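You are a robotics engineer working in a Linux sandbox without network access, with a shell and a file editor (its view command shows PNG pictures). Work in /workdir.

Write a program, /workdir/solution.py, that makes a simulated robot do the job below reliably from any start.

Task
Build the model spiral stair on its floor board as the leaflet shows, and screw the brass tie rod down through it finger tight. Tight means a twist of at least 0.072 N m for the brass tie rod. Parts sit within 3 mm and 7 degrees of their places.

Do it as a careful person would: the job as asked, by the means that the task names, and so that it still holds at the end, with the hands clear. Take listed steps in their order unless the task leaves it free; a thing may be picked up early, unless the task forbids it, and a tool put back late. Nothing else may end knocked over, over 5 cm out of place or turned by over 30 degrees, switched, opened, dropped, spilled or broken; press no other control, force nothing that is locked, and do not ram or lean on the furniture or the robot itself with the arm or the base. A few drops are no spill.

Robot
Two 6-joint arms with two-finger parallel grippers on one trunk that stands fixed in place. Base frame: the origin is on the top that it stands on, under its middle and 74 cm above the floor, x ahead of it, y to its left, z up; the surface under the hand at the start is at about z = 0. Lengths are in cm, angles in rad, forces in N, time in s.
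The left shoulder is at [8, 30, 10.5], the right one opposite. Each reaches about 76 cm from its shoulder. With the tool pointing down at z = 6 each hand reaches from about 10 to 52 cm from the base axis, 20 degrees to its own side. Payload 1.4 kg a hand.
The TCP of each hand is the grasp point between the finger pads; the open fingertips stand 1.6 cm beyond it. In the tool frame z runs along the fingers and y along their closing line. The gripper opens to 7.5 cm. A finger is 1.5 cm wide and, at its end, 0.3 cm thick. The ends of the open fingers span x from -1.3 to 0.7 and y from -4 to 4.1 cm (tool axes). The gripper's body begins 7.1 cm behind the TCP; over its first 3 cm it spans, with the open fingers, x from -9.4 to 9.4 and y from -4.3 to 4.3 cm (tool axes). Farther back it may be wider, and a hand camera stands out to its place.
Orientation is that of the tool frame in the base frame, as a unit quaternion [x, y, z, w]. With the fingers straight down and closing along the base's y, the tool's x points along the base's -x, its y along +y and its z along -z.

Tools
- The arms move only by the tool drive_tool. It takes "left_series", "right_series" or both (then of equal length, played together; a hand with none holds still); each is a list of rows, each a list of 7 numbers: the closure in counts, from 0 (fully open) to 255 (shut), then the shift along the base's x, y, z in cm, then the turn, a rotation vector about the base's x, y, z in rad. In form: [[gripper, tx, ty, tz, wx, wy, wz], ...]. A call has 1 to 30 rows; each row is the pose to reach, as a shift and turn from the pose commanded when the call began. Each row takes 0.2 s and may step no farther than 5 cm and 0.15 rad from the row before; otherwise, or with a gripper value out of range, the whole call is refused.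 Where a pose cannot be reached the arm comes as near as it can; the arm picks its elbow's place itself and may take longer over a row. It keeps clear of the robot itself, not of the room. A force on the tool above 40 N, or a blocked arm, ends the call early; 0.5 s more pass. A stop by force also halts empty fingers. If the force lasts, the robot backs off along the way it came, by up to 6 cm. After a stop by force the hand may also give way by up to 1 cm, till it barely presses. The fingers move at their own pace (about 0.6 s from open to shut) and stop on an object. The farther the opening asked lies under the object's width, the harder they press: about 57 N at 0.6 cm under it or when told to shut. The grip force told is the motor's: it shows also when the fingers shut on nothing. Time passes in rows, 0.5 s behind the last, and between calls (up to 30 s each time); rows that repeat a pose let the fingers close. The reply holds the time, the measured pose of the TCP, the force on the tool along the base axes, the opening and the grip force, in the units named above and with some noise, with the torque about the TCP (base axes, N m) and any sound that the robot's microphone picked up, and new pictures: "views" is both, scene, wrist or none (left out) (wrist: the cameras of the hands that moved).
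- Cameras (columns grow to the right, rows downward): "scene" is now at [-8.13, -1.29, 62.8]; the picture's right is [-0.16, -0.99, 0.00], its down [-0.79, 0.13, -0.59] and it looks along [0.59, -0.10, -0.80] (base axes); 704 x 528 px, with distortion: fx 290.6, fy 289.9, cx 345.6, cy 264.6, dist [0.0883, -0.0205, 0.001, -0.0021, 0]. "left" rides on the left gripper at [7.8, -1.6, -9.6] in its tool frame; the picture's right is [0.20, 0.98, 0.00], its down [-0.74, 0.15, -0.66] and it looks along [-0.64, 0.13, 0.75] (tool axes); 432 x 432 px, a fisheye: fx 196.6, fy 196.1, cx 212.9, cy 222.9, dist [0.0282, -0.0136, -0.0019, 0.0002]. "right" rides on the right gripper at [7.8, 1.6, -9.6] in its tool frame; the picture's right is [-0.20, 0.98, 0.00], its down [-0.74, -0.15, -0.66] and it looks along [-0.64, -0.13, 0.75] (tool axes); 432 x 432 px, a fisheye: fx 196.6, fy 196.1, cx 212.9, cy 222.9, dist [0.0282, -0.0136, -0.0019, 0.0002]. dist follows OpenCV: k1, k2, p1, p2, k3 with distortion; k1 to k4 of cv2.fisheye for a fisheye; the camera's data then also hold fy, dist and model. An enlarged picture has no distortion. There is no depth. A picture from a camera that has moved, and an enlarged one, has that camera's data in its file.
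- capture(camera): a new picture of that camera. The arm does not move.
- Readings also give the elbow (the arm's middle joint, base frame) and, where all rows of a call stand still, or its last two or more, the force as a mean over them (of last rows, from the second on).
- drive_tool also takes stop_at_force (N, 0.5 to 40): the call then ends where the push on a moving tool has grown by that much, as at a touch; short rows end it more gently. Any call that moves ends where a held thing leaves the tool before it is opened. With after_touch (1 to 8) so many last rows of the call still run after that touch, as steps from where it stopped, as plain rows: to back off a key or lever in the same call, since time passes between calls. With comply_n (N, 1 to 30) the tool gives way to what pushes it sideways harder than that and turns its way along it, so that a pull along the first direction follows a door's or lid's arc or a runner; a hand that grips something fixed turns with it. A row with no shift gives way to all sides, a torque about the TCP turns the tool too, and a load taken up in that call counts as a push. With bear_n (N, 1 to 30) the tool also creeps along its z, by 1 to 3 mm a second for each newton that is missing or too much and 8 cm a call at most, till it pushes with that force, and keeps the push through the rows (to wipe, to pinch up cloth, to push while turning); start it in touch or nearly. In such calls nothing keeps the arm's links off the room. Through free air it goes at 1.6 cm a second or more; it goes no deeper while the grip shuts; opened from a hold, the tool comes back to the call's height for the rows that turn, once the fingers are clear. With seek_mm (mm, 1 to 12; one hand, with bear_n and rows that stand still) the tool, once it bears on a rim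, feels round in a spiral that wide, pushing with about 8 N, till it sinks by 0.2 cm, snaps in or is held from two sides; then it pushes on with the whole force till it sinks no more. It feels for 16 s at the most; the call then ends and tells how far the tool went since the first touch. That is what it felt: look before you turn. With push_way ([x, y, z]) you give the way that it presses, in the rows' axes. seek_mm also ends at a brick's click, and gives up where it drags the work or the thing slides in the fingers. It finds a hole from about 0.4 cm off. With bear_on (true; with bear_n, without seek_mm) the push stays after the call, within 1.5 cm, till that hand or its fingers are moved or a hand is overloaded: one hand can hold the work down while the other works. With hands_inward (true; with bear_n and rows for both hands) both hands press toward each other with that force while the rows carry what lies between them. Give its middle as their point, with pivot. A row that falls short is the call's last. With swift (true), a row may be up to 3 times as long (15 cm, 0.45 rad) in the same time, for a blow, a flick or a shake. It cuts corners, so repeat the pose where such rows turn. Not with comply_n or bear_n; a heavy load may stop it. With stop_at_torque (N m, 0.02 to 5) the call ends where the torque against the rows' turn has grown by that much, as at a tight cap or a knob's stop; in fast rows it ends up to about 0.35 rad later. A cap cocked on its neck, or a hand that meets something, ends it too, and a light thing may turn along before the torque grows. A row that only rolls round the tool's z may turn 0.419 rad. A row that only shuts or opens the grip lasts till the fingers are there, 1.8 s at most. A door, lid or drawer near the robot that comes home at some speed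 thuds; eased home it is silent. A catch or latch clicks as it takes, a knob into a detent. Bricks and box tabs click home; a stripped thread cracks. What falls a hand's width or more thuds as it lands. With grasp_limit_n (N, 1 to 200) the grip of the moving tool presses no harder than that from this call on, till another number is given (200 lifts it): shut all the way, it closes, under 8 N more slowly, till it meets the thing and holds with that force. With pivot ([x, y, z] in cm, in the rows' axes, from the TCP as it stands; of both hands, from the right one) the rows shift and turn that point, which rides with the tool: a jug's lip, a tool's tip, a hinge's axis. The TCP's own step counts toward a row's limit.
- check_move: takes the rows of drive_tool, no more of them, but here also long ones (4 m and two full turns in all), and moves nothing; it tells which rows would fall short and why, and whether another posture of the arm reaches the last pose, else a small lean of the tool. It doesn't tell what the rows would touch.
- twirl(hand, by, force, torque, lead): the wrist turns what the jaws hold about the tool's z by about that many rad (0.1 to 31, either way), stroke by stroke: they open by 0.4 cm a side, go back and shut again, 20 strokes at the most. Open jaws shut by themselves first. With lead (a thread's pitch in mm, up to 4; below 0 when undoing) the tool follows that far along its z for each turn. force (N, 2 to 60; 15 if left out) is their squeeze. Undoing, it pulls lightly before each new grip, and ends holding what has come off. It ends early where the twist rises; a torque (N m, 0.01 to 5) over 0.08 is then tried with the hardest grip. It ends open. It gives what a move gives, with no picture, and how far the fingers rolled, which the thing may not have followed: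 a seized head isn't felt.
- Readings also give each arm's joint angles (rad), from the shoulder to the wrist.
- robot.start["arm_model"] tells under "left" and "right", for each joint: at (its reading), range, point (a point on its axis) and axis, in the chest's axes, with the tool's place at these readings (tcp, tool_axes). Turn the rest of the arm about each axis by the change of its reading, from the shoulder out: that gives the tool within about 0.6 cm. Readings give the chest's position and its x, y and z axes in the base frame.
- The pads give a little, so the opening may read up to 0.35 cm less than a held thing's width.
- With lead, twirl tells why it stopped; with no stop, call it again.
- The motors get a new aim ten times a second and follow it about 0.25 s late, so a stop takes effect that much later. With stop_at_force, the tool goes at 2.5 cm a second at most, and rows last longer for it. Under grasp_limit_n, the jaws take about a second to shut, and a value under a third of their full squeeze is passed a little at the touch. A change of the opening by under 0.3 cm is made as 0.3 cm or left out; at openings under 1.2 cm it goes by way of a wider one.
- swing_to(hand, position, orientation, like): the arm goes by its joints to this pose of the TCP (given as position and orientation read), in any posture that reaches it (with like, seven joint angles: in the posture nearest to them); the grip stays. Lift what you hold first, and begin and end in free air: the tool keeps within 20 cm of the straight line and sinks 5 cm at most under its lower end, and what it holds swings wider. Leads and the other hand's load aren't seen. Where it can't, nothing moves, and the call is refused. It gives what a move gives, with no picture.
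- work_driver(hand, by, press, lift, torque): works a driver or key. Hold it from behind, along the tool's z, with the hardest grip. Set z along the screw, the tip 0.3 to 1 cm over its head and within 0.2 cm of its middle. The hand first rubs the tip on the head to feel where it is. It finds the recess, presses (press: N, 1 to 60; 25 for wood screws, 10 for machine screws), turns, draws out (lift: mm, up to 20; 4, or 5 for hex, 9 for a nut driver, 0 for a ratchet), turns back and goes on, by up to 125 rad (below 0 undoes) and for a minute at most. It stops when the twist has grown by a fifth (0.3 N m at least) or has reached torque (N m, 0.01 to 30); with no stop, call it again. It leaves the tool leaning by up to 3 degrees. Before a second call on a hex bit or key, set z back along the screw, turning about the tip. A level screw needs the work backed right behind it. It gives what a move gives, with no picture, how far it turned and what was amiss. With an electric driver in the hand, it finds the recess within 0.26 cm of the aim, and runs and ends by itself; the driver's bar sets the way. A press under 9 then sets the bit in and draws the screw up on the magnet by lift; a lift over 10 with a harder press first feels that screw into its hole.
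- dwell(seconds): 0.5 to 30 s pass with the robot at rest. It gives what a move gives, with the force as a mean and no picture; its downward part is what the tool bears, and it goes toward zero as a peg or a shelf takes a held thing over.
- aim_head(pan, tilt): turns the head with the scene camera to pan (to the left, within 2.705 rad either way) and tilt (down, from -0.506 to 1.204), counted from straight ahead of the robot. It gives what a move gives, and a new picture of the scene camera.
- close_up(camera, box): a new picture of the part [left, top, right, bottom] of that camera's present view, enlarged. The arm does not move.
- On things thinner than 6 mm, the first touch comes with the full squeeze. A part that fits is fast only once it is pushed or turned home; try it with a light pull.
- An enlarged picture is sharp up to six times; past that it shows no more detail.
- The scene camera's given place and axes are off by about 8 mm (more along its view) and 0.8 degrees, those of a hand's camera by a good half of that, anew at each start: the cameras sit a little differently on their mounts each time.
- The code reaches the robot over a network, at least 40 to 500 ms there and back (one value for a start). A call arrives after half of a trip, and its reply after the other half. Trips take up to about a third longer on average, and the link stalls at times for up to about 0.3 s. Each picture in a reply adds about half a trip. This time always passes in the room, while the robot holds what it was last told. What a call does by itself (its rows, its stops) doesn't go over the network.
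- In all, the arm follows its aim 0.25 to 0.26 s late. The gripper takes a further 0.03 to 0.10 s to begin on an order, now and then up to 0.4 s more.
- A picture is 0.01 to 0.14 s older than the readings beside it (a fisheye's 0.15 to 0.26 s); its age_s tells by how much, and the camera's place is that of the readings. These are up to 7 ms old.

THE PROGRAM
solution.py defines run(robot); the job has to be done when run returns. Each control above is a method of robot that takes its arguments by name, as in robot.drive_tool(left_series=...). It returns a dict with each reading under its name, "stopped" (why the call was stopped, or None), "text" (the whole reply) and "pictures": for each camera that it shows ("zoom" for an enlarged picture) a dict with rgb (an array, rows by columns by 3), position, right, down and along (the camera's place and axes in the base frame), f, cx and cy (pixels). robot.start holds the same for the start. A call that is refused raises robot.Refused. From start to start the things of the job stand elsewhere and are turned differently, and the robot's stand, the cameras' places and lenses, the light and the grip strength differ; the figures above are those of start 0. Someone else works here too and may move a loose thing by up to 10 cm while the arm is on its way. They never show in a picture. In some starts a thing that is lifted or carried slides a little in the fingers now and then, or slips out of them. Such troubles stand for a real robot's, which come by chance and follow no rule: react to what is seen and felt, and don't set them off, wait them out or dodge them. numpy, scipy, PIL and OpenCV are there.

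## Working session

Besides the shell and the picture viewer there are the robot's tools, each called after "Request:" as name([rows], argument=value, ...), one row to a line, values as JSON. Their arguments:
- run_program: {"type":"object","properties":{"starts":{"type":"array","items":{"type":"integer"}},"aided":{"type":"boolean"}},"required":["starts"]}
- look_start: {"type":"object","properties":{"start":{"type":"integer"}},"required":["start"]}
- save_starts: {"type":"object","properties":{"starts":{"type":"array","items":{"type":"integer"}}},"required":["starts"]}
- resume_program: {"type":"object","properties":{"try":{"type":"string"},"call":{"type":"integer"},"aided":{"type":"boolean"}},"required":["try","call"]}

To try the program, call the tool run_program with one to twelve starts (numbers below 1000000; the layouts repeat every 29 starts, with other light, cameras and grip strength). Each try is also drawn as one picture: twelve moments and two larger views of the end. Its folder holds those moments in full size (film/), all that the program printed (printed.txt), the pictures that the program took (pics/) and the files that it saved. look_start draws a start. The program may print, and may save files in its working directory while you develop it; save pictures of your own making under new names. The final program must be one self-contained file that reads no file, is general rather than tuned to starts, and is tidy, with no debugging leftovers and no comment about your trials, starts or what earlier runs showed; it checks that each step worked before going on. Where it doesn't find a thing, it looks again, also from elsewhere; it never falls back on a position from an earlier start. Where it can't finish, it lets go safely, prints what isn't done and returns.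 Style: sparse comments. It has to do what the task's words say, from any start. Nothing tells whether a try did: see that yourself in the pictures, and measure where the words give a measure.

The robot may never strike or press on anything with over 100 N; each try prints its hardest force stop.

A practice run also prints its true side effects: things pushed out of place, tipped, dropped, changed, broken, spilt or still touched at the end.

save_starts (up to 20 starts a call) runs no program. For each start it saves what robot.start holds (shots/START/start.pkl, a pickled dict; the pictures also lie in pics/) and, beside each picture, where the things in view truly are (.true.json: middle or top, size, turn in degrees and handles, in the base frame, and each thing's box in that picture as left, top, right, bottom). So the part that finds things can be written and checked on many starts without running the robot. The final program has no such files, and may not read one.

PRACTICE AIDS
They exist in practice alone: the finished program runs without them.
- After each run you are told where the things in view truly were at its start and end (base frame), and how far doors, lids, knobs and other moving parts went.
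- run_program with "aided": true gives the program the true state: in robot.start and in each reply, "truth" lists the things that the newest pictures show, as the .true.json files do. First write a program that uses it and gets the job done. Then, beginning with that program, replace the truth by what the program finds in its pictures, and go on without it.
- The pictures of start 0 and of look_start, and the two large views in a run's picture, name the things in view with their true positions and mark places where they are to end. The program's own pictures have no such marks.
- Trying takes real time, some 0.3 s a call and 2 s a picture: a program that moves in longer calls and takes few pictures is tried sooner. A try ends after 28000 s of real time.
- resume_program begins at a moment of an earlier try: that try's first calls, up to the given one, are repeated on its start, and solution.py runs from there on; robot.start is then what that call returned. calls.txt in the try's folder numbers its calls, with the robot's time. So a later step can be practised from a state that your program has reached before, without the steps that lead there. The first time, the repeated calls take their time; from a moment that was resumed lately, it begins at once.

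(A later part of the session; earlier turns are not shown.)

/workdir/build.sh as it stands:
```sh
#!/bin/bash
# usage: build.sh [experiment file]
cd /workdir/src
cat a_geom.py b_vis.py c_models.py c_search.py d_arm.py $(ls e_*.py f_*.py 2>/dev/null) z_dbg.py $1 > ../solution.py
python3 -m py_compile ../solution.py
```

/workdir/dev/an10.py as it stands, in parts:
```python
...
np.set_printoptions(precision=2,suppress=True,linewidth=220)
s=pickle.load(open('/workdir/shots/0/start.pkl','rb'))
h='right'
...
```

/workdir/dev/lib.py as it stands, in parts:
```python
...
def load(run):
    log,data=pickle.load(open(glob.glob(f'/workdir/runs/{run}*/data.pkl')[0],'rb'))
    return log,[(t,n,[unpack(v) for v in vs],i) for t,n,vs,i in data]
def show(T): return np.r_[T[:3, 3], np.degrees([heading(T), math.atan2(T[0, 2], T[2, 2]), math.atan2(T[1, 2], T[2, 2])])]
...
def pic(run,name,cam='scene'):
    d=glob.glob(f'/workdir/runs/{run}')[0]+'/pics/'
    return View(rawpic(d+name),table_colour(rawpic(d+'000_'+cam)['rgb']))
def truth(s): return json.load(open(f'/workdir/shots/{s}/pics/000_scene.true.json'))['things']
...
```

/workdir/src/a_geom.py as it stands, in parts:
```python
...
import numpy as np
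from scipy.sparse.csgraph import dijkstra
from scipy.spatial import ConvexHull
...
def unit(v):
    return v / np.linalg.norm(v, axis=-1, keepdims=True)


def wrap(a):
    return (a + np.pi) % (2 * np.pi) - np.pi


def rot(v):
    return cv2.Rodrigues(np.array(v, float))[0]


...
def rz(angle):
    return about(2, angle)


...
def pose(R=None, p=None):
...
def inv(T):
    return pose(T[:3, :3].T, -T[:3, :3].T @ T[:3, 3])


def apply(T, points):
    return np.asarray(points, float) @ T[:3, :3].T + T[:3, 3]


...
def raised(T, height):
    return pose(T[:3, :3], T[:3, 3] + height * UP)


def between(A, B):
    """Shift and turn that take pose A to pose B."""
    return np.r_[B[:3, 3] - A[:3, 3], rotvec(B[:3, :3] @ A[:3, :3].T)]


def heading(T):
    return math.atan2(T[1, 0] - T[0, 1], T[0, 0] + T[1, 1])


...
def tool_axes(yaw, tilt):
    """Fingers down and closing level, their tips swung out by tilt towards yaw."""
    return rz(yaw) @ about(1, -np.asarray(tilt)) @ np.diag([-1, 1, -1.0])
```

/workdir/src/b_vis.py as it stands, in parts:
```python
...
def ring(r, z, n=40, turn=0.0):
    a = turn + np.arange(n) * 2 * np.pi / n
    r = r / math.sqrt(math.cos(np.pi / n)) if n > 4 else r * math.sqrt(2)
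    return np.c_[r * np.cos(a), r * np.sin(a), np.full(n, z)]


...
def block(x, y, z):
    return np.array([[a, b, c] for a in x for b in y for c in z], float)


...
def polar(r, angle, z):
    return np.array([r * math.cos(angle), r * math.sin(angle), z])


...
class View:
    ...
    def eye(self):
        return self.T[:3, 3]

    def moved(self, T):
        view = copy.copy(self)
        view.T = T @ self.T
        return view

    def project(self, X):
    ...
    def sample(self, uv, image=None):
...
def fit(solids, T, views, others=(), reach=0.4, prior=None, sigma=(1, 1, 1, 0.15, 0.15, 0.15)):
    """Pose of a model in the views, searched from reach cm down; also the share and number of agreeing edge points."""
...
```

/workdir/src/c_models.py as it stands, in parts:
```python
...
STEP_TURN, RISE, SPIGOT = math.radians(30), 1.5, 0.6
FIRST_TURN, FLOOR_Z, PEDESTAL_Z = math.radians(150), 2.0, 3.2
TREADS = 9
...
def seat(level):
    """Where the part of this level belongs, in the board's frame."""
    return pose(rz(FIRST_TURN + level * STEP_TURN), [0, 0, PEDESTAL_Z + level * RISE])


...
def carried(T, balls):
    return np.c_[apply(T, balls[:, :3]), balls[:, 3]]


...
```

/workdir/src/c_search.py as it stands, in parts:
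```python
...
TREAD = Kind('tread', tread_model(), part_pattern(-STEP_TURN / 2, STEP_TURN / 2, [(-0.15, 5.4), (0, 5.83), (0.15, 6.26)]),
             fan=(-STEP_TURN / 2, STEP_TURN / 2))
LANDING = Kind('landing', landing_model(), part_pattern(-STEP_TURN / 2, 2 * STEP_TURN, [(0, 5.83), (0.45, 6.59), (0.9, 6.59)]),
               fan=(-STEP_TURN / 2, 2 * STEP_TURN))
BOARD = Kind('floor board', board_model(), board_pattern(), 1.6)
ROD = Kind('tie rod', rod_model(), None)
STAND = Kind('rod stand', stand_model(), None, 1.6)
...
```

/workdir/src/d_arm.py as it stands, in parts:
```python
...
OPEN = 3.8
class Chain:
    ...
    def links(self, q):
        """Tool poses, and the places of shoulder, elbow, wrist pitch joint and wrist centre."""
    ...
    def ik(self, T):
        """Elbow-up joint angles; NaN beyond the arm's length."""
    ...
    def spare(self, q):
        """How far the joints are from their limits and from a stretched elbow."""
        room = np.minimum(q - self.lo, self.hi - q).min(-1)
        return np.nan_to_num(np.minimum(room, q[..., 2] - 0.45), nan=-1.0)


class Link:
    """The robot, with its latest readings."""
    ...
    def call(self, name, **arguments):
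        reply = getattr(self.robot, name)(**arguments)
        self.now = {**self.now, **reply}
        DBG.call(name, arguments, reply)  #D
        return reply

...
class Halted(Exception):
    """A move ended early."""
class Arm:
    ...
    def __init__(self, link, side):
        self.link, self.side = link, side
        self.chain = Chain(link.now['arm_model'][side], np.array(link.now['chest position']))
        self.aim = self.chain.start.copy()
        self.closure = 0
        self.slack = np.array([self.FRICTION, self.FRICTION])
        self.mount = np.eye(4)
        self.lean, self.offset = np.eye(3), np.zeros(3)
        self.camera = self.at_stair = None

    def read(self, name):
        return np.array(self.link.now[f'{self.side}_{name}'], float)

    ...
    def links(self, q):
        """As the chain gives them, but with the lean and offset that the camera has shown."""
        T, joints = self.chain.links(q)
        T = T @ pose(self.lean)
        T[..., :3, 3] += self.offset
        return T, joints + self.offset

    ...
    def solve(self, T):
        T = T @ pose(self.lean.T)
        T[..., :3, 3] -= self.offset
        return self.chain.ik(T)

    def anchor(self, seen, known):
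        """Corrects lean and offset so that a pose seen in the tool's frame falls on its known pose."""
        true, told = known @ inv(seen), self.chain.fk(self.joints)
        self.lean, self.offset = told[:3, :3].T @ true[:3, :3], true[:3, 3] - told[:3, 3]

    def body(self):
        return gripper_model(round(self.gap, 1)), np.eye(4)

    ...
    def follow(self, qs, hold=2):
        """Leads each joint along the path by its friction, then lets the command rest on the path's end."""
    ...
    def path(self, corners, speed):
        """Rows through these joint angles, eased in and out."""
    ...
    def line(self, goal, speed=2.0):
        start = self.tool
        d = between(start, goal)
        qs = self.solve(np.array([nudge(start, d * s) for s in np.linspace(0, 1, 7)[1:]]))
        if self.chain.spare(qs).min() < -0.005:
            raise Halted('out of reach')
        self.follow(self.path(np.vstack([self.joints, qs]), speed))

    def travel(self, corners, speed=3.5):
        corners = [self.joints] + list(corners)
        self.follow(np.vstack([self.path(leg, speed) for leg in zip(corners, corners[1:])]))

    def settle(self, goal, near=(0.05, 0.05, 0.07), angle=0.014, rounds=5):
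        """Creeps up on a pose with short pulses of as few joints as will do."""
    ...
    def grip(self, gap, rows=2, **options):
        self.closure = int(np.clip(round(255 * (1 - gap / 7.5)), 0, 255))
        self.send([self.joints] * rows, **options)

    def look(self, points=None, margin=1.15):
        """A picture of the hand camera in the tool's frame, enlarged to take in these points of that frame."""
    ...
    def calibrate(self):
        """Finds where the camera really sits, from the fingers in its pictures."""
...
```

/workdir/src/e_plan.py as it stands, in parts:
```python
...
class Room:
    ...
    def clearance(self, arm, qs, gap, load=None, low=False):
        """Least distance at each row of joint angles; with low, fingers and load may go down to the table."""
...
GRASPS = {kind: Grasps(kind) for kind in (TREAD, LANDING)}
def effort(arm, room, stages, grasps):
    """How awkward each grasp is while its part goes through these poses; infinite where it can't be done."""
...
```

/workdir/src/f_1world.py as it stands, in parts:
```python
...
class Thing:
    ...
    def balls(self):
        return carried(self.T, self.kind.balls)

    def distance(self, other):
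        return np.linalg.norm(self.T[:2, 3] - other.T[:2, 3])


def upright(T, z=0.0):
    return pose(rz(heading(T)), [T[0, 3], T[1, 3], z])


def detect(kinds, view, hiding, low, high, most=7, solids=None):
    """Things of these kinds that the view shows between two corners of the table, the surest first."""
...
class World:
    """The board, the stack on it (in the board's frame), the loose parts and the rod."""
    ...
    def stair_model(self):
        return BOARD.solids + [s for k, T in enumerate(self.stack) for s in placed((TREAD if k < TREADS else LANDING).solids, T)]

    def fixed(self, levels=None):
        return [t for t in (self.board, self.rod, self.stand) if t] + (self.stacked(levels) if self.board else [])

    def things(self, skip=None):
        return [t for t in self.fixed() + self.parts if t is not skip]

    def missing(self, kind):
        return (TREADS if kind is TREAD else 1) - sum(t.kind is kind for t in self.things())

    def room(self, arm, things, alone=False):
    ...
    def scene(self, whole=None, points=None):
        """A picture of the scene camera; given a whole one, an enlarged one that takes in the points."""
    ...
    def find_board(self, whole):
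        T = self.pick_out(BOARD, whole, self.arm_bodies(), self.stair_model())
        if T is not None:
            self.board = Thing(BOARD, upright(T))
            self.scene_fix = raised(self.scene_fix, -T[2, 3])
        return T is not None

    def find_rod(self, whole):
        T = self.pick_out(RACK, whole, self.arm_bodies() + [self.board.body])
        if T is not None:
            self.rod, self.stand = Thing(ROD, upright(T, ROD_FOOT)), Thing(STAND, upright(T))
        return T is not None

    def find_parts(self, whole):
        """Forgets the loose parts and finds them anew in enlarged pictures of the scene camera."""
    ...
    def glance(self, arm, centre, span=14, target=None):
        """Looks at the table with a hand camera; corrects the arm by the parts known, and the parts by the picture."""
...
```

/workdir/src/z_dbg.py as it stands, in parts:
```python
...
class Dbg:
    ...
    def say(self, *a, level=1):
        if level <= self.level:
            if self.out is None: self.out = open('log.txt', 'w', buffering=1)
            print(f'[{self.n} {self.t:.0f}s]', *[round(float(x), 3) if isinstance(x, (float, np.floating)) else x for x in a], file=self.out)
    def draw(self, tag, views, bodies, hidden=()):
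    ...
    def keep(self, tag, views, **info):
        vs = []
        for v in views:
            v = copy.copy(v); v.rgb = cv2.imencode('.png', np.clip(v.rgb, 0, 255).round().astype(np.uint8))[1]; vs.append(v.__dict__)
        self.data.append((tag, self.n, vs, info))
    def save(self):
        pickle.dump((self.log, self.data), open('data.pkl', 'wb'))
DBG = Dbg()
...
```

```bash
cd /workdir; sed -i 's/^from scipy.sparse.csgraph import dijkstra/from scipy.optimize import linear_sum_assignment\nfrom scipy.sparse.csgraph import dijkstra/' src/a_geom.py
cat > src/f_2moves.py <<'E'
# ---------------------------------------------------------------- getting about and looking round

class Mover:
    def __init__(self, robot):
        self.link = Link(robot)
        self.world = World(self.link)
        self.arms = self.world.arms
        self.rng = np.random.default_rng(0)

    @staticmethod
    def parked(arm):
        out = np.sign(arm.chain.base[1]) * 0.95
        return arm.chain.ik(pose(tool_axes(out, 0.45), arm.chain.base + polar(29, out, 25)))

    def wake(self):
        """Calibrates the hand cameras and takes the arms up and out of the scene camera's way."""
        for arm in self.arms:
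            arm.calibrate()
            x, y, z = arm.tool[:3, 3]
            corners = [arm.solve(pose(tool_axes(0, tilt), [x, y, height])) for tilt, height in ((0.2, z + 6), (0.5, 25))]
            arm.follow(arm.path([arm.joints] + corners + [self.parked(arm)], 3.5))
        self.link.call('aim_head', pan=0, tilt=1.0)

    def go(self, arm, q, load=None):
        route = self.world.room(arm, self.world.things()).route(arm, q, arm.gap, load) if arm.chain.spare(q) > 0 else None
        if route is None:
            raise Halted('there is no free way')
        DBG.say('route', arm.side, len(route), arm.links(route)[0][:, :3, 3].round(0).tolist())  #D
        arm.travel(route)

    def park(self, arm):
        if np.abs(arm.joints - self.parked(arm)).max() > 0.1:
            self.go(arm, self.parked(arm))

    def move(self, arm, goal, load=None):
        for other in self.arms:
            if other is not arm:
                self.park(other)
        self.go(arm, arm.solve(goal), load)

    def vantages(self, arm, cells, hiding):
        """Safe poses of the tool, each with how much of the cells its camera would show."""
        n = 900
        out = self.rng.uniform(-1.5, 1.5, n) - np.sign(arm.chain.base[1]) * 0.4
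        T = np.tile(np.eye(4), (n, 1, 1))
        T[:, :3, :3] = tool_axes(out + self.rng.uniform(-0.9, 0.9, n), self.rng.uniform(0.05, 0.55, n))
        T[:, :3, 3] = arm.chain.base + np.c_[unit(np.c_[np.cos(out), np.sin(out)]) * self.rng.uniform(18, 48, (n, 1)),
                                             self.rng.uniform(13, 25, n)]
        T = T[(arm.chain.spare(arm.solve(T)) > 0.12) & (cdist(T[:, :3, 3], cells).min(1) < 30)]
        if len(T):
            T = T[self.world.room(arm, self.world.things(), alone=True).clearance(arm, arm.solve(T), OPEN) >= 4]
        return [(self.world.shown(arm.camera.moved(t), hiding + [(arm.body()[0], t)], cells), t) for t in T]

    def explore(self, kinds):
        """Looks with the hands where the scene camera can't, while parts of these kinds are missing."""
        world = self.world
        for _ in range(6):
            if all(world.missing(kind) <= 0 for kind in kinds):
                return
            weight = world.unseen * (cdist(world.CELLS, np.vstack([t.balls for t in world.things()])[:, :3]).min(1) > 1.5)
            cells = world.CELLS[self.rng.choice(len(weight), 50, p=weight ** 2 / np.square(weight).sum())]
            shown, T, arm = max(((shown, T, arm) for arm in self.arms
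                                 for shown, T in self.vantages(arm, cells, [t.body for t in world.fixed()])),
                                key=lambda v: v[0].sum())
            DBG.say('explore', arm.side, shown.sum(), shown @ cells / shown.sum())  #D
            self.acquaint(arm)
            self.move(arm, T)
            world.glance(arm, shown @ cells[:, :2] / shown.sum(), 20)

    def acquaint(self, arm):
        """Has an arm look at the board once, to bring its camera and the scene camera into agreement."""
        world = self.world
        if arm.at_stair is None:
            cells = apply(world.board.T, np.vstack([ring(5.5, FLOOR_Z, 4, np.pi / 4), [[0, 0, PEDESTAL_Z]]]))
            views = self.vantages(arm, cells, [t.body for t in (world.rod, world.stand) if t])
            self.move(arm, max(views, key=lambda v: v[0].sum() - 0.03 * np.linalg.norm(v[1][:3, 3] - cells[-1]))[1])
            self.seek_stair(arm, arm.look(), [arm.body()], 5)

    def seek_stair(self, arm, view, hiding, doubt=2.0):
        """Finds the board near its place; within doubt the arm is corrected, beyond it the board has been moved."""
        world, tool = self.world, arm.tool
        centre = world.board.T[:2, 3]
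        found = detect([BOARD], view.moved(tool), [(s, tool @ T) for s, T in hiding], centre - 14, centre + 14, 2, world.stair_model())
        if not found:
            raise Halted('the board is not to be seen')
        B = inv(tool) @ found[0].T
        B, share, _ = fit(world.stair_model(), B, [view], hiding, 0.4)
        DBG.say('seek stair', between(tool @ B, world.board.T) * U, share)  #D
        DBG.draw('stair', [view], [(world.stair_model(), B)], hiding)  #D
        if found[0].distance(world.board) > doubt or abs(wrap(heading(tool @ B) - heading(world.board.T))) > 0.1:
            world.board.T = upright(tool @ B)
        arm.anchor(B, world.board.T)
        arm.at_stair = arm.lean, arm.offset

    def survey(self):
        """Finds everything anew, with the arms out of the way."""
        world = self.world
        for arm in self.arms:
            self.park(arm)
        whole = world.scene()
        if not world.find_board(whole):
            raise Halted('the floor board is not to be seen')
        whole = world.scene()
        world.back = max(world.back, world.board.T[0, 3] + 15)
        world.find_rod(whole)
        world.find_parts(whole)
        DBG.say('parts', [(p.kind.name[0], *show(p.T)[[0, 1, 3]].round().tolist()) for p in world.parts])  #D
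        self.explore([TREAD, LANDING])
E
cat > src/f_3stack.py <<'E'
# ---------------------------------------------------------------- stacking

HUB_BOX = block([-1.3, 2.5], [-1.3, 1.3], [0, RISE + SPIGOT])
HOPELESS = 30.0


def kind_at(level):
    return TREAD if level < TREADS else LANDING


def approach(level):
    """A part's last poses over its seat, kept off the rail of the tread below."""
    return [pose(None, [0, 1.5, max(3.0, 9.5 - seat(level)[2, 3])]), pose(None, [0, 0.5, 1.9]), np.eye(4)]


class Stacker(Mover):
    def lifting(self, kind, T, things):
        """The effort of lifting a part from T, for each arm and grasp."""
        stages = [raised(T, h) for h in (0, 3, 8)]
        return np.array([effort(arm, self.world.room(arm, things, alone=True), stages, GRASPS[kind].poses) for arm in self.arms])

    def seating(self, level, loose=()):
        world, grasps = self.world, GRASPS[kind_at(level)]
        stages = [world.board.T @ seat(level) @ T for T in approach(level)[::-1]]
        return grasps.cost + np.array([effort(arm, world.room(arm, world.fixed(level) + list(loose), alone=True), stages, grasps.poses)
                                       for arm in self.arms])

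    def choose(self):
        """The next move as arm, part, grasp and the place on the table to take it to (None: to its seat)."""
        world = self.world
        level, parts = len(world.stack), world.parts
        levels = range(level, TREADS + 1)
        seats = {k: self.seating(k) for k in levels}
        now = [self.lifting(p.kind, p.T, world.things(p)) + 3 * p.failures for p in parts]
        later = [{k: self.lifting(p.kind, p.T, world.fixed(k)) for k in (3, 6, 9) if k > level} for p in parts]
        cost = np.full((len(parts), len(levels)), 1e4)
        for (i, p), k in itertools.product(enumerate(parts), levels):
            if p.kind is kind_at(k):
                lift = now[i] if k == level else later[i][3 * math.ceil(k / 3)]
                cost[i, k - level] = min((lift + seats[k]).min(), HOPELESS * (1 + np.isinf(lift).all() * (1 + (k == level))))
        cost[:, 0] -= 200
        order = {level + k: i for i, k in zip(*linear_sum_assignment(cost))}
        DBG.say('plan', [(int(k), int(i), round(float(cost[i, k - level] + 200 * (k == level)), 1)) for k, i in sorted(order.items())])  #D
        for k, i in order.items():
            if cost[i, k - level] == 2 * HOPELESS and np.isfinite(now[i]).any():
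                move = self.restage(parts[i], now[i], seats[k])
                if move:
                    return move
        i = order.get(level)
        if i is None or parts[i].kind is not kind_at(level):
            raise Halted(f'no {kind_at(level).name} is to be seen')
        total = now[i] + seats[level]
        if total.min() < HOPELESS:
            a, g = np.unravel_index(total.argmin(), total.shape)
            return self.arms[a], parts[i], GRASPS[parts[i].kind].poses[g], None
        move = self.restage(parts[i], now[i], seats[level])
        if move is None:
            raise Halted(f'the {parts[i].kind.name} is out of reach')
        return move

    def restage(self, part, lift, seating):
        """A move to a bare place on the table from which the part can be seated."""
        world, kind = self.world, part.kind
        for arm in self.arms:
            self.park(arm)
        view = world.scene()
        bare = (np.ptp(view.rgb, axis=2) < 28) & (view.rgb.mean(2) > 110)
        others = [t for t in world.parts if t is not part] + world.fixed(TREADS)
        taken = np.vstack([t.balls for t in others])[:, :2]
        foot = kind.balls[kind.balls[:, 2] < 1, :3]
        foot = np.vstack([ring(2.5, 0, 8), 1.3 * foot, foot])
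        best, spots = (np.inf, None), 0
        for x, y, turn in self.rng.uniform([10, -42, -np.pi], [world.back - 4, 42, np.pi], (3000, 3)):
            T = pose(rz(turn), [x, y, 0])
            points = apply(T, foot)
            own = cdist(points[:, :2], part.balls[:, :2]).min(1) < 1.5
            if cdist(points[:, :2], taken).min() < 2 or not (own | (view.sample(view.project(points), bare * 1.0) > 0.9)).all():
                continue
            there = self.lifting(kind, T, others)
            first = lift + there + GRASPS[kind].cost
            cost = 0.5 * first.min() + min((there + seating).min(), 2 * HOPELESS + 0.2 * np.linalg.norm(T[:2, 3] - [26, 0]))
            if cost < best[0]:
                a, g = np.unravel_index(first.argmin(), first.shape)
                best = cost, (self.arms[a], part, GRASPS[kind].poses[g], T)
            spots += 1
            if spots > 150 and best[0] < HOPELESS or spots > 500:
                break
        DBG.say('restage', kind.name, show(part.T), best[0], best[1] and show(best[1][3]), spots)  #D
        return best[1]

    def pick(self, arm, part, grasp):
        """Lifts a part; gives its pose in the hand, or None if it isn't as it was planned for."""
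        world, kind, planned = self.world, part.kind, part.T
        self.acquaint(arm)
        self.move(arm, raised(part.T, 8) @ grasp)
        if part not in world.glance(arm, part.T[:2, 3], target=part):
            world.parts.remove(part)
            raise Halted(f'a {kind.name} is gone')
        stages = [raised(part.T, h) for h in (0, 3, 8)]
        if (part.kind is not kind or np.linalg.norm(between(planned, part.T) * [1, 1, 1, 8, 8, 8]) > 2
                or np.isinf(effort(arm, world.room(arm, world.things(part)), stages, grasp[None])[0])):
            return None
        arm.line(raised(part.T, 2.5) @ grasp)
        L = inv(arm.tool) @ part.T
        views = [arm.look(), arm.look(apply(L, HUB_BOX), 1.6)]
        others = [arm.body()] + [(t.kind.solids, inv(arm.tool) @ t.T) for t in world.things(part) if t.distance(part) < 22]
        L, share = self.track(kind, L, views, others, 0.6)
        DBG.say('near', between(arm.tool @ L, part.T) * U, share)  #D
        DBG.draw('near', views, [(kind.solids, L)], others)  #D
        if share < 0.6 or np.linalg.norm(between(arm.tool @ L, part.T)[:3]) > 1.2:
            part.failures += 1
            arm.line(raised(arm.tool, 5.5))
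            return None
        arm.anchor(L, part.T)
        arm.line(part.T @ grasp)
        arm.settle(part.T @ grasp, (0.1, 0.1, 0.08), 0.03, 3)
        L = inv(arm.tool) @ part.T
        arm.grip(0, grasp_limit_n=30)
        DBG.say('gripped', arm.gap, arm.read('gripper_force'), between(grasp, inv(L)) * U)  #D
        if not 1.5 < arm.gap < 2.4:
            part.failures += 1
            raise Halted('the grasp missed')
        world.parts.remove(part)
        self.held = arm, part
        L[1, 3] = 0
        arm.line(raised(arm.tool, 8))
        return self.in_hand(arm, kind, L)

    def track(self, kind, L, views, others, reach):
        """Fits a part near a pose in the tool's frame; if that fits badly, from poses slid along the fingers, too."""
        best = L, 0.0
        for attempt in range(14):
            T = L
            if attempt:
                turn = rot([0, self.rng.normal() * 0.012 * attempt, 0])
                T = pose(turn, self.rng.normal(size=3) * [1, 0.2, 1] * 0.035 * attempt) @ L
            if attempt or reach > 0.3:
                T = fit(kind.solids, T, views[:1], others, max(reach, 0.6))[0]
            T, share, _ = fit(kind.solids, T, views, others, 0.2)
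            best = max(best, (T, share), key=lambda b: b[1])
            if best[1] > 0.76 - 0.01 * attempt:
                break
        return best

    def in_hand(self, arm, kind, L):
        views = [arm.look(), arm.look(apply(L, HUB_BOX), 1.4)]
        T, share = self.track(kind, L, views, [arm.body()], 0.4)
        DBG.say('in hand', between(L, T) * U, share, arm.gap)  #D
        DBG.draw('held', views, [(kind.solids, T)], [arm.body()])  #D
        DBG.keep('held', views, L=T, gap=arm.gap)  #D
        if share < 0.55 or arm.gap < 1.2:
            raise Halted(f'the {kind.name} is not in the fingers as it should be')
        return T

    def sight(self, arm, kind, L, reach=0.25):
        """The held part and its seat, both in the tool's frame."""
        world, level = self.world, len(self.world.stack)
        stair = world.stair_model()
        B = inv(arm.tool) @ world.board.T
        below = apply(B @ seat(level), block([-1.2, 1.2], [-1.2, 1.2], [-1.3, 0]))
        views = [arm.look(), arm.look(np.vstack([apply(L, HUB_BOX), below]))]
        L, held = self.track(kind, L, views, [arm.body(), (stair, B)], 0.25)
        others = [arm.body(), (kind.solids, L)]
        if reach > 0.3:
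            B, share, _ = fit(stair, B, views[:1], others, reach)
            if share < 0.55:
                self.seek_stair(arm, views[0], others)
                B = inv(arm.tool) @ world.board.T
        B, share, _ = fit(stair, B, views, others, 0.25)
        S = B @ seat(level)
        if level:
            top = B @ world.stack[-1]
            rest = [BOARD.solids] + [TREAD.solids] * (level - 1)
            top, own, _ = fit(TREAD.solids, top, views, others + list(zip(rest, [B] + [B @ T for T in world.stack])), 0.15,
                              sigma=(0.1, 0.1, 0.1, 0.003, 0.003, 0.05))
            top = inv(B) @ top
            twist = wrap(heading(top) - heading(seat(level - 1)))
            world.stack[-1] = seat(level - 1) @ pose(rz(twist))
            S = B @ pose(None, top[:3, 3] - seat(level - 1)[:3, 3]) @ seat(level) @ pose(rz(twist - np.clip(twist, -0.02, 0.02)))
            DBG.say('   top', show(inv(seat(level - 1)) @ top) * [10, 10, 10, 1, 1, 1], own)  #D
        DBG.say('sight: part in seat', show(inv(S) @ L) * [10, 10, 10, 1, 1, 1], held, share, 'innov', between(arm.tool @ B, world.board.T) * U, 'F', arm.read('contact_force'))  #D
        DBG.draw('sight', views, [(kind.solids, L), (stair, B)], [arm.body()])  #D
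        DBG.keep('sight', views, L=L, B=B, gap=arm.gap, stack=list(world.stack))  #D
        if min(held, share) < 0.5:
            raise Halted(f'the {kind.name} or its seat is not to be seen')
        arm.anchor(B, world.board.T)
        return L, S

    def place(self, arm, kind, L):
        world, level = self.world, len(self.world.stack)
        over, beside, _ = approach(level)

        def bring(T, rounds):
            goal = arm.tool @ S @ T @ inv(L)
            if np.linalg.norm(between(arm.tool, goal)[:3]) > 0.35:
                arm.line(goal, 1.2)
            arm.settle(goal, rounds=rounds)

        arm.lean, arm.offset = arm.at_stair
        self.move(arm, world.board.T @ seat(level) @ over @ inv(L), carried(L, kind.balls))
        planned = world.board.T
        L, S = self.sight(arm, kind, L, 1.0)
        arm.at_stair = arm.lean, arm.offset
        if world.board.T is not planned:
            return self.place(arm, kind, L)
        seat_pose = arm.tool @ S
        arm.line(seat_pose @ beside @ inv(L), 1.2)
        S = inv(arm.tool) @ seat_pose
        for _ in range(4):
            for _ in range(5):
                bring(pose(None, [0, 0, SPIGOT + 0.25]), 5)
                L, S = self.sight(arm, kind, L)
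                miss = between(np.eye(4), inv(S) @ L)
                if np.linalg.norm(miss[:2]) < 0.09 and np.abs(miss[3:]).max() < 0.035:
                    break
            for height in (0.25, -0.03):
                bring(pose(None, [0, 0, height]), 2)
                L, S = self.sight(arm, kind, L)
                miss = between(np.eye(4), inv(S) @ L)
                if miss[2] > SPIGOT - 0.17:
                    break
            if miss[2] < 0.2:
                break
        else:
            raise Halted(f'the {kind.name} will not go onto its seat')
        arm.grip(OPEN)
        self.held = None
        L, S = self.sight(arm, kind, L)
        miss = between(np.eye(4), inv(S) @ L)
        twist = wrap(heading(inv(seat(level)) @ inv(world.board.T) @ arm.tool @ L))
        if np.linalg.norm(miss[:3]) > 0.2 or np.abs(miss[3:]).max() > 0.1:
            raise Halted(f'the {kind.name} does not sit')
        world.stack.append(seat(level) @ pose(rz(twist)))
        DBG.say('SEATED', level, np.degrees(twist))  #D
        arm.line(raised(arm.tool, 3))

    def set_down(self, arm, part, L, T):
        world = self.world
        self.move(arm, raised(T, 8) @ inv(L), carried(L, part.kind.balls))
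        L = self.in_hand(arm, part.kind, L)
        arm.line(raised(T, 1.0) @ inv(L))
        arm.line(raised(T, -0.2) @ inv(L), 0.4)
        arm.grip(OPEN)
        self.held = None
        part.T = T
        world.parts.append(part)
        arm.line(raised(arm.tool, 8))
        if part not in world.glance(arm, T[:2, 3], target=part):
            raise Halted(f'the {part.kind.name} does not stand where it was put')

    def step(self):
        arm, part, grasp, spot = self.choose()
        DBG.say('CHOSE', arm.side, part.kind.name, show(part.T), 'grasp yaw', np.degrees(math.atan2(-grasp[1, 0], -grasp[0, 0])), 'tilt', math.acos(-grasp[2, 2]), spot is not None and show(spot))  #D
        L = self.pick(arm, part, grasp)
        if L is not None and spot is None:
            self.place(arm, part.kind, L)
        elif L is not None:
            self.set_down(arm, part, L, spot)
E
cat > src/x_exp6.py <<'E'
def run(robot):
    t0 = time.time()
    b = Stacker(robot)
    try:
        b.wake(); b.survey()
        for _ in range(16):
            if len(b.world.stack) == 10: break
            b.step()
        for arm in b.arms: b.park(arm)
    except Exception as e:
        import traceback
        DBG.say(traceback.format_exc()); print('ERR', repr(e))
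    finally:
        DBG.save()
        print('real', time.time() - t0, 'stack', len(b.world.stack))
E
./build.sh x_exp6.py
cat > /tmp/w/t2.py <<'E'
exec(open('/workdir/dev/lib.py').read())
import time
DBG.level=1; DBG.quiet=True
class R: pass
def make(s):
    r=R(); r.start=pickle.load(open(f'/workdir/shots/{s}/start.pkl','rb'))
    b=Stacker(r); w=b.world
    for x in truth(s):
        yaw=np.radians(x.get('yaw',0))
        if x['name']=='stair floor board': w.board=Thing(BOARD,pose(rz(yaw+np.pi/2),[*x['centre'][:2],0]))
        if x['name']=='stair tread': w.parts.append(Thing(TREAD,pose(rz(yaw),[*x['centre'][:2],0])@pose(None,[-2.6,0,0])))
        if x['name']=='stair landing': w.parts.append(Thing(LANDING,pose(rz(yaw),[*x['centre'][:2],0])@pose(None,[-2.6,-1.9,0])))
        if x['name']=='brass tie rod': w.rod=Thing(ROD,pose(None,[*x['centre'][:2],0.6])); w.stand=Thing(STAND,pose(None,[*x['centre'][:2],0]))
    w.back=max(w.back,w.board.T[0,3]+15)
    return b
if __name__=='__main__':
  for s in range(12):
    b=make(s); w=b.world
    t0=time.time()
    print(s,len(w.parts),'seat feasible',[np.isfinite(b.seating(k)).sum(1).tolist() for k in range(10)])
    print('   lift feasible',[np.isfinite(b.lifting(p.kind,p.T,w.things(p))).sum(1).tolist() for p in w.parts])
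    b.restage=lambda *a: print('   RESTAGE')
    try: b.choose()
    except Halted as e: print(e)
    print('   time',time.time()-t0)
E
python3 /tmp/w/t2.py
```

```text
0 10 seat feasible [[0, 0], [0, 0], [0, 0], [0, 0], [0, 0], [0, 0], [0, 0], [0, 0], [0, 0], [0, 0]]
   lift feasible [[22, 0], [3, 11], [22, 11], [23, 32], [15, 7], [0, 26], [28, 25], [0, 24], [28, 0], [0, 0]]
[0 0s] plan [(0, 0, 30.0), (1, 1, 30.0), (2, 2, 30.0), (3, 3, 30.0), (4, 4, 30.0), (5, 5, 30.0), (6, 6, 30.0), (7, 7, 30.0), (8, 8, 30.0), (9, 9, 60.0)]
   RESTAGE
the tread is out of reach
   time 2.5580992698669434
1 9 seat feasible [[0, 0], [0, 0], [0, 0], [0, 0], [0, 0], [0, 0], [0, 0], [0, 0], [0, 0], [0, 0]]
   lift feasible [[18, 14], [22, 0], [19, 0], [25, 0], [27, 22], [25, 0], [23, 26], [0, 0], [1, 0]]
[0 0s] plan [(0, 0, 30.0), (1, 1, 30.0), (2, 2, 30.0), (3, 3, 30.0), (4, 4, 30.0), (5, 5, 30.0), (6, 6, 30.0), (7, 7, 60.0), (9, 8, 60.0)]
   RESTAGE
   RESTAGE
the tread is out of reach
   time 2.1350719928741455
2 10 seat feasible [[0, 0], [0, 0], [0, 0], [0, 0], [0, 0], [0, 0], [0, 0], [0, 0], [0, 0], [0, 0]]
   lift feasible [[23, 17], [4, 23], [6, 0], [0, 3], [21, 28], [15, 23], [21, 0], [11, 1], [0, 0], [14, 9]]
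[0 0s] plan [(0, 0, 30.0), (1, 1, 30.0), (2, 2, 30.0), (3, 3, 30.0), (4, 4, 30.0), (5, 5, 30.0), (6, 6, 30.0), (7, 7, 30.0), (8, 8, 60.0), (9, 9, 30.0)]
   RESTAGE
the tread is out of reach
   time 2.798783540725708
3 10 seat feasible [[0, 0], [0, 0], [0, 0], [0, 0], [0, 0], [0, 0], [0, 0], [0, 0], [0, 0], [0, 0]]
   lift feasible [[2, 21], [23, 26], [8, 11], [19, 23], [0, 31], [0, 16], [0, 17], [6, 2], [26, 4], [0, 7]]
[0 0s] plan [(0, 0, 30.0), (1, 1, 30.0), (2, 2, 30.0), (3, 3, 30.0), (4, 4, 30.0), (5, 5, 30.0), (6, 6, 30.0), (7, 7, 30.0), (8, 8, 30.0), (9, 9, 30.0)]
   RESTAGE
the tread is out of reach
   time 2.2807350158691406
4 10 seat feasible [[0, 0], [0, 0], [0, 0], [0, 0], [0, 0], [0, 0], [0, 0], [0, 0], [0, 0], [0, 0]]
   lift feasible [[31, 0], [5, 5], [17, 6], [14, 25], [17, 14], [4, 26], [1, 4], [6, 1], [18, 0], [2, 2]]
[0 0s] plan [(0, 0, 30.0), (1, 1, 30.0), (2, 2, 30.0), (3, 3, 30.0), (4, 4, 30.0), (5, 5, 30.0), (6, 6, 30.0), (7, 7, 30.0), (8, 8, 30.0), (9, 9, 30.0)]
   RESTAGE
the tread is out of reach
   time 2.772153615951538
5 10 seat feasible [[0, 0], [0, 0], [0, 0], [0, 0], [0, 0], [0, 0], [0, 0], [0, 0], [0, 0], [0, 0]]
   lift feasible [[0, 3], [0, 12], [2, 1], [0, 3], [21, 15], [18, 13], [1, 2], [0, 27], [2, 0], [0, 12]]
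[0 0s] plan [(0, 0, 30.0), (1, 1, 30.0), (2, 2, 30.0), (3, 3, 30.0), (4, 4, 30.0), (5, 5, 30.0), (6, 6, 30.0), (7, 7, 30.0), (8, 8, 30.0), (9, 9, 30.0)]
   RESTAGE
the tread is out of reach
   time 2.291393995285034
6 10 seat feasible [[0, 0], [0, 0], [0, 0], [0, 0], [0, 0], [0, 0], [0, 0], [0, 0], [0, 0], [0, 0]]
   lift feasible [[18, 0], [19, 17], [19, 15], [8, 29], [3, 0], [15, 8], [25, 0], [22, 29], [22, 0], [6, 15]]
[0 0s] plan [(0, 0, 30.0), (1, 1, 30.0), (2, 2, 30.0), (3, 4, 30.0), (4, 3, 30.0), (5, 5, 30.0), (6, 6, 30.0), (7, 7, 30.0), (8, 8, 30.0), (9, 9, 30.0)]
   RESTAGE
the tread is out of reach
   time 1.6909942626953125
7 10 seat feasible [[0, 0], [0, 0], [0, 0], [0, 0], [0, 0], [0, 0], [0, 0], [0, 0], [0, 0], [0, 0]]
   lift feasible [[10, 13], [0, 18], [19, 1], [15, 20], [28, 0], [0, 20], [20, 25], [26, 21], [25, 27], [0, 0]]
[0 0s] plan [(0, 0, 30.0), (1, 1, 30.0), (2, 2, 30.0), (3, 3, 30.0), (4, 4, 30.0), (5, 5, 30.0), (6, 6, 30.0), (7, 7, 30.0), (8, 8, 30.0), (9, 9, 60.0)]
   RESTAGE
the tread is out of reach
   time 2.1918721199035645
8 10 seat feasible [[0, 0], [0, 0], [0, 0], [0, 0], [0, 0], [0, 0], [0, 0], [0, 0], [0, 0], [0, 0]]
   lift feasible [[14, 14], [1, 0], [0, 0], [13, 9], [1, 7], [0, 12], [23, 0], [0, 3], [23, 26], [0, 16]]
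[0 0s] plan [(0, 0, 30.0), (1, 1, 30.0), (2, 2, 60.0), (3, 3, 30.0), (4, 4, 30.0), (5, 5, 30.0), (6, 6, 30.0), (7, 7, 30.0), (8, 8, 30.0), (9, 9, 30.0)]
   RESTAGE
the tread is out of reach
   time 3.007242202758789
9 10 seat feasible [[0, 0], [0, 0], [0, 0], [0, 0], [0, 0], [0, 0], [0, 0], [0, 0], [0, 0], [0, 0]]
   lift feasible [[20, 21], [0, 15], [25, 21], [0, 0], [21, 21], [0, 24], [16, 7], [0, 10], [26, 0], [0, 11]]
[0 0s] plan [(0, 0, 30.0), (1, 1, 30.0), (2, 2, 30.0), (3, 3, 60.0), (4, 4, 30.0), (5, 5, 30.0), (6, 6, 30.0), (7, 7, 30.0), (8, 8, 30.0), (9, 9, 30.0)]
   RESTAGE
the tread is out of reach
   time 4.246537685394287
10 10 seat feasible [[0, 0], [0, 0], [0, 0], [0, 0], [0, 0], [0, 0], [0, 0], [0, 0], [0, 0], [0, 0]]
   lift feasible [[12, 0], [16, 15], [20, 1], [14, 6], [28, 0], [12, 22], [28, 0], [15, 28], [24, 0], [0, 7]]
[0 0s] plan [(0, 0, 30.0), (1, 1, 30.0), (2, 2, 30.0), (3, 3, 30.0), (4, 4, 30.0), (5, 5, 30.0), (6, 6, 30.0), (7, 7, 30.0), (8, 8, 30.0), (9, 9, 30.0)]
   RESTAGE
the tread is out of reach
   time 2.8820555210113525
11 10 seat feasible [[0, 0], [0, 0], [0, 0], [0, 0], [0, 0], [0, 0], [0, 0], [0, 0], [0, 0], [0, 0]]
   lift feasible [[19, 0], [1, 1], [24, 24], [0, 22], [4, 1], [0, 25], [21, 23], [4, 0], [27, 24], [0, 0]]
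[0 0s] plan [(0, 0, 30.0), (1, 1, 30.0), (2, 2, 30.0), (3, 3, 30.0), (4, 4, 30.0), (5, 5, 30.0), (6, 6, 30.0), (7, 7, 30.0), (8, 8, 30.0), (9, 9, 60.0)]
   RESTAGE
the tread is out of reach
   time 3.1470329761505127
```

```bash
cd /workdir; python3 - <<'E'
s=open('/workdir/src/f_3stack.py').read()
old=s[s.index('    def seating('):s.index('    def choose')]
s=s.replace(old,'''    def seating(self, level):
        world, grasps = self.world, GRASPS[kind_at(level)]
        stages = [world.board.T @ seat(level) @ T for T in approach(level)[::-1]]
        costs = []
        for arm in self.arms:
            room = world.room(arm, world.fixed(level), alone=True)
            local = apply(inv(stages[0]), room.balls[:, :3])
            room.balls = room.balls[(local[:, 2] + room.balls[:, 3] > 0) & (np.linalg.norm(local, axis=1) > 2)]
            costs.append(grasps.cost + effort(arm, room, stages, grasps.poses))
        return np.array(costs)

''')
open('/workdir/src/f_3stack.py','w').write(s)
E
cat > /tmp/w/t3.py <<'E'
exec(open('/tmp/w/t2.py').read().split("if __name__")[0])
for s in range(12):
    b=make(s); w=b.world
    print(s,'seat feasible',[np.isfinite(b.seating(k)).sum(1).tolist() for k in range(10)], np.array([b.seating(k).min() for k in range(10)]).round(1))
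    for p in w.parts:
        if np.isinf(b.lifting(p.kind,p.T,w.things(p))).all():
            print('   stuck',p.kind.name,show(p.T)[[0,1,3]],'alone',np.isfinite(b.lifting(p.kind,p.T,w.fixed())).sum(1))
            for arm in b.arms:
                G=GRASPS[p.kind].poses
                qs=arm.solve(np.array([raised(p.T,h) for h in (0,3,8)])[:,None]@G)
                sp=arm.chain.spare(qs)
                ok=sp.min(0)>0.07
                room=w.room(arm,w.things(p),alone=True)
                print('      ',arm.side,'reach h0',(sp[0]>0.07).sum(),'all',ok.sum(), [room.clearance(arm,qs[:,g],OPEN,low=True).min().round(1) for g in np.flatnonzero(ok)])
E
python3 /tmp/w/t3.py | sed 's/np.float64//g'
```

```text
0 seat feasible [[18, 33], [17, 26], [19, 24], [21, 23], [24, 24], [23, 23], [22, 25], [20, 27], [12, 27], [0, 17]] [1.8 2.1 2.3 2.3 2.3 3.  3.5 3.3 3.3 3.6]
   stuck landing [  45.73    1.01 -101.  ] alone [0 0]
       left reach h0 27 all 21 [(-0.6), (-0.6), (-0.6), (-0.6), (0.5), (-0.1), (-0.5), (-0.6), (-0.6), (-0.6), (-0.6), (-0.6), (-0.5), (-0.4), (-0.7), (-0.7), (-0.6), (-0.6), (-0.6), (-0.6), (-0.6)]
       right reach h0 19 all 7 [(0.5), (-0.6), (-0.6), (-0.5), (-0.6), (-0.6), (-0.6)]
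1 seat feasible [[25, 28], [24, 25], [27, 17], [28, 13], [29, 12], [32, 9], [30, 14], [28, 17], [20, 18], [2, 14]] [2.  2.3 2.5 3.2 3.5 3.5 3.5 3.6 3.6 4.4]
   stuck tread [ 24.81  45.33 158.  ] alone [0 0]
       left reach h0 33 all 33 [(-0.4), (-0.4), (-0.6), (-0.4), (-0.2), (-0.5), (-0.5), (-0.2), (0.1), (-0.3), (-0.3), (-0.3), (-0.5), (-0.1), (-0.0), (-0.5), (-1.1), (-1.6), (-1.7), (-1.4), (-1.0), (-0.6), (0.2), (-1.9), (-3.2), (-4.1), (-2.8), (-1.6), (-1.1), (-2.5), (-2.9), (-2.1), (-0.7)]
       right reach h0 0 all 0 []
2 seat feasible [[18, 33], [17, 26], [19, 24], [21, 23], [24, 24], [23, 23], [22, 25], [20, 27], [12, 27], [0, 17]] [1.8 2.1 2.3 2.3 2.3 3.  3.5 3.3 3.3 3.6]
   stuck tread [ 45.48  -6.   -62.  ] alone [0 0]
       left reach h0 28 all 18 [(-0.6), (-0.6), (-0.6), (-0.6), (-0.6), (-0.6), (-0.6), (-0.6), (-0.6), (-0.6), (-0.7), (-0.7), (-0.7), (-0.6), (-0.6), (-0.6), (-0.7), (-0.7)]
       right reach h0 37 all 27 [(-0.3), (-0.2), (-0.4), (-0.6), (-0.6), (-0.6), (-0.6), (-0.5), (0.1), (-0.5), (-0.5), (-0.6), (-0.6), (-0.6), (-0.6), (-0.6), (-0.6), (-0.6), (-0.6), (-0.6), (-0.7), (-0.7), (-0.6), (-0.6), (-0.6), (-0.6), (-0.6)]
3 seat feasible [[12, 32], [10, 26], [14, 23], [19, 22], [21, 24], [22, 23], [20, 25], [17, 27], [9, 25], [0, 15]] [1.8 2.2 2.4 2.4 2.4 3.4 3.5 3.4 3.4 3.6]
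4 seat feasible [[28, 21], [27, 15], [31, 7], [31, 4], [32, 1], [34, 4], [31, 6], [30, 9], [23, 10], [6, 9]] [1.8 2.1 2.3 2.6 3.3 3.3 3.3 3.4 3.4 4.2]
5 seat feasible [[21, 32], [21, 26], [23, 25], [25, 24], [27, 26], [27, 26], [24, 27], [17, 29], [10, 27], [0, 16]] [1.8 2.1 2.3 2.3 2.3 2.8 3.5 3.3 3.3 3.7]
6 seat feasible [[28, 13], [27, 8], [31, 5], [32, 2], [32, 0], [34, 2], [31, 4], [30, 4], [24, 5], [6, 5]] [1.8 2.1 2.3 2.6 3.3 3.3 3.3 3.4 3.4 4.2]
7 seat feasible [[9, 33], [9, 27], [14, 26], [20, 24], [22, 26], [21, 25], [21, 27], [16, 29], [8, 26], [0, 16]] [1.8 2.1 2.3 2.3 2.3 2.9 3.4 3.3 3.3 3.6]
   stuck landing [ 47.47 -26.43 171.  ] alone [0 0]
       left reach h0 0 all 0 []
       right reach h0 17 all 14 [(-0.6), (-1.2), (-1.6), (-1.5), (-0.9), (-0.8), (-1.6), (-1.6), (-1.3), (-0.7), (-0.3), (-0.4), (-0.3), (0.1)]
8 seat feasible [[19, 32], [19, 26], [21, 24], [23, 23], [25, 25], [25, 23], [25, 27], [19, 29], [12, 27], [0, 16]] [1.8 2.1 2.3 2.3 2.3 2.9 3.5 3.3 3.3 3.6]
   stuck tread [ 49.48   0.18 147.  ] alone [0 0]
       left reach h0 12 all 5 [(-0.4), (-0.3), (0.1), (-0.2), (-0.1)]
       right reach h0 18 all 8 [(-0.6), (0.4), (-0.6), (-0.3), (-0.3), (-0.6), (-0.4), (-0.4)]
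9 seat feasible [[18, 32], [16, 26], [19, 24], [21, 23], [24, 26], [24, 23], [23, 27], [18, 29], [11, 26], [0, 16]] [1.8 2.1 2.3 2.3 2.3 2.9 3.5 3.3 3.3 3.6]
   stuck tread [ 43.49 -16.23 -15.  ] alone [0 0]
       left reach h0 10 all 4 [(-0.6), (-0.6), (-0.7), (-0.7)]
       right reach h0 45 all 41 [(-0.2), (0.3), (-0.6), (-0.6), (-0.6), (-0.6), (-0.6), (-0.6), (-0.6), (-0.6), (-0.6), (-0.6), (-0.6), (-0.6), (-0.6), (-0.6), (-0.6), (-0.6), (-0.6), (-0.6), (-0.6), (-0.6), (-0.6), (-0.6), (-0.6), (-0.6), (-0.6), (-0.6), (-0.6), (-0.6), (-0.7), (-0.7), (-0.7), (-0.6), (-0.6), (-0.6), (-0.6), (-0.6), (-0.6), (-0.7), (-0.7)]
10 seat feasible [[32, 29], [26, 33], [25, 29], [24, 25], [25, 21], [25, 13], [27, 4], [26, 2], [25, 2], [15, 6]] [1.8 2.1 2.3 2.3 2.3 2.9 3.5 3.3 3.3 3.9]
11 seat feasible [[18, 33], [17, 26], [19, 24], [21, 23], [24, 24], [23, 23], [22, 25], [20, 27], [12, 27], [0, 17]] [1.8 2.1 2.3 2.3 2.3 3.  3.5 3.3 3.3 3.6]
   stuck landing [  48.82  -14.99 -141.  ] alone [0 0]
       left reach h0 4 all 0 []
       right reach h0 21 all 14 [(-1.4), (-0.7), (-0.9), (-1.5), (-1.6), (-1.3), (-0.7), (-0.3), (-0.4), (-0.4), (-0.6), (-0.6), (-0.6), (-0.6)]
```

```bash
cd /workdir; cat > /tmp/w/t4.py <<'E'
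exec(open('/workdir/dev/lib.py').read())
print({x['name'] for s in range(12) for x in truth(s)})
ims=[]
for s in range(12):
    v=pic(f'008_start{s}','014_scene')
    x,y=np.meshgrid(np.arange(64,36,-0.125),np.arange(64,-44,-0.125),indexing='ij')
    im=np.clip(v.sample(v.project(np.stack([x,y,0*x],-1)))*1.2,0,255).astype(np.uint8)[:,:,::-1].copy()
    for X in (45,50,55): cv2.line(im,(0,int((64-X)*8)),(20,int((64-X)*8)),(0,0,255),1); cv2.line(im,(800,int((64-X)*8)),(864,int((64-X)*8)),(0,0,255),1)
    for Y in (-20,0,20): cv2.line(im,(int((64-Y)*8),214),(int((64-Y)*8),224),(255,0,0),2)
    cv2.putText(im,str(s),(820,30),0,0.8,(0,0,0),2)
    ims.append(im)
cv2.imwrite('m.jpg',np.vstack([np.hstack(ims[i:i+2]) for i in range(0,12,2)]))
r=pickle.load(open('/workdir/shots/0/start.pkl','rb')); print(r['arm_model']['left']['range'])
E
python3 /tmp/w/t4.py
```

```text
{'brass tie rod', 'stair landing', 'brown card box right back ear', 'stair floor board', 'fire log pack', 'brown card box right lid wing', 'brick panel pack', 'red doll t-shirt', 'stair tread', 'leaflet'}
[[-2.58309, 3.01942], [-1.53589, 2.05949], [0.0, 0.0], [0.03491, 3.05433], [-1.53589, 1.53589], [0.03491, 3.10669], [-2.05949, 2.05949]]
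```

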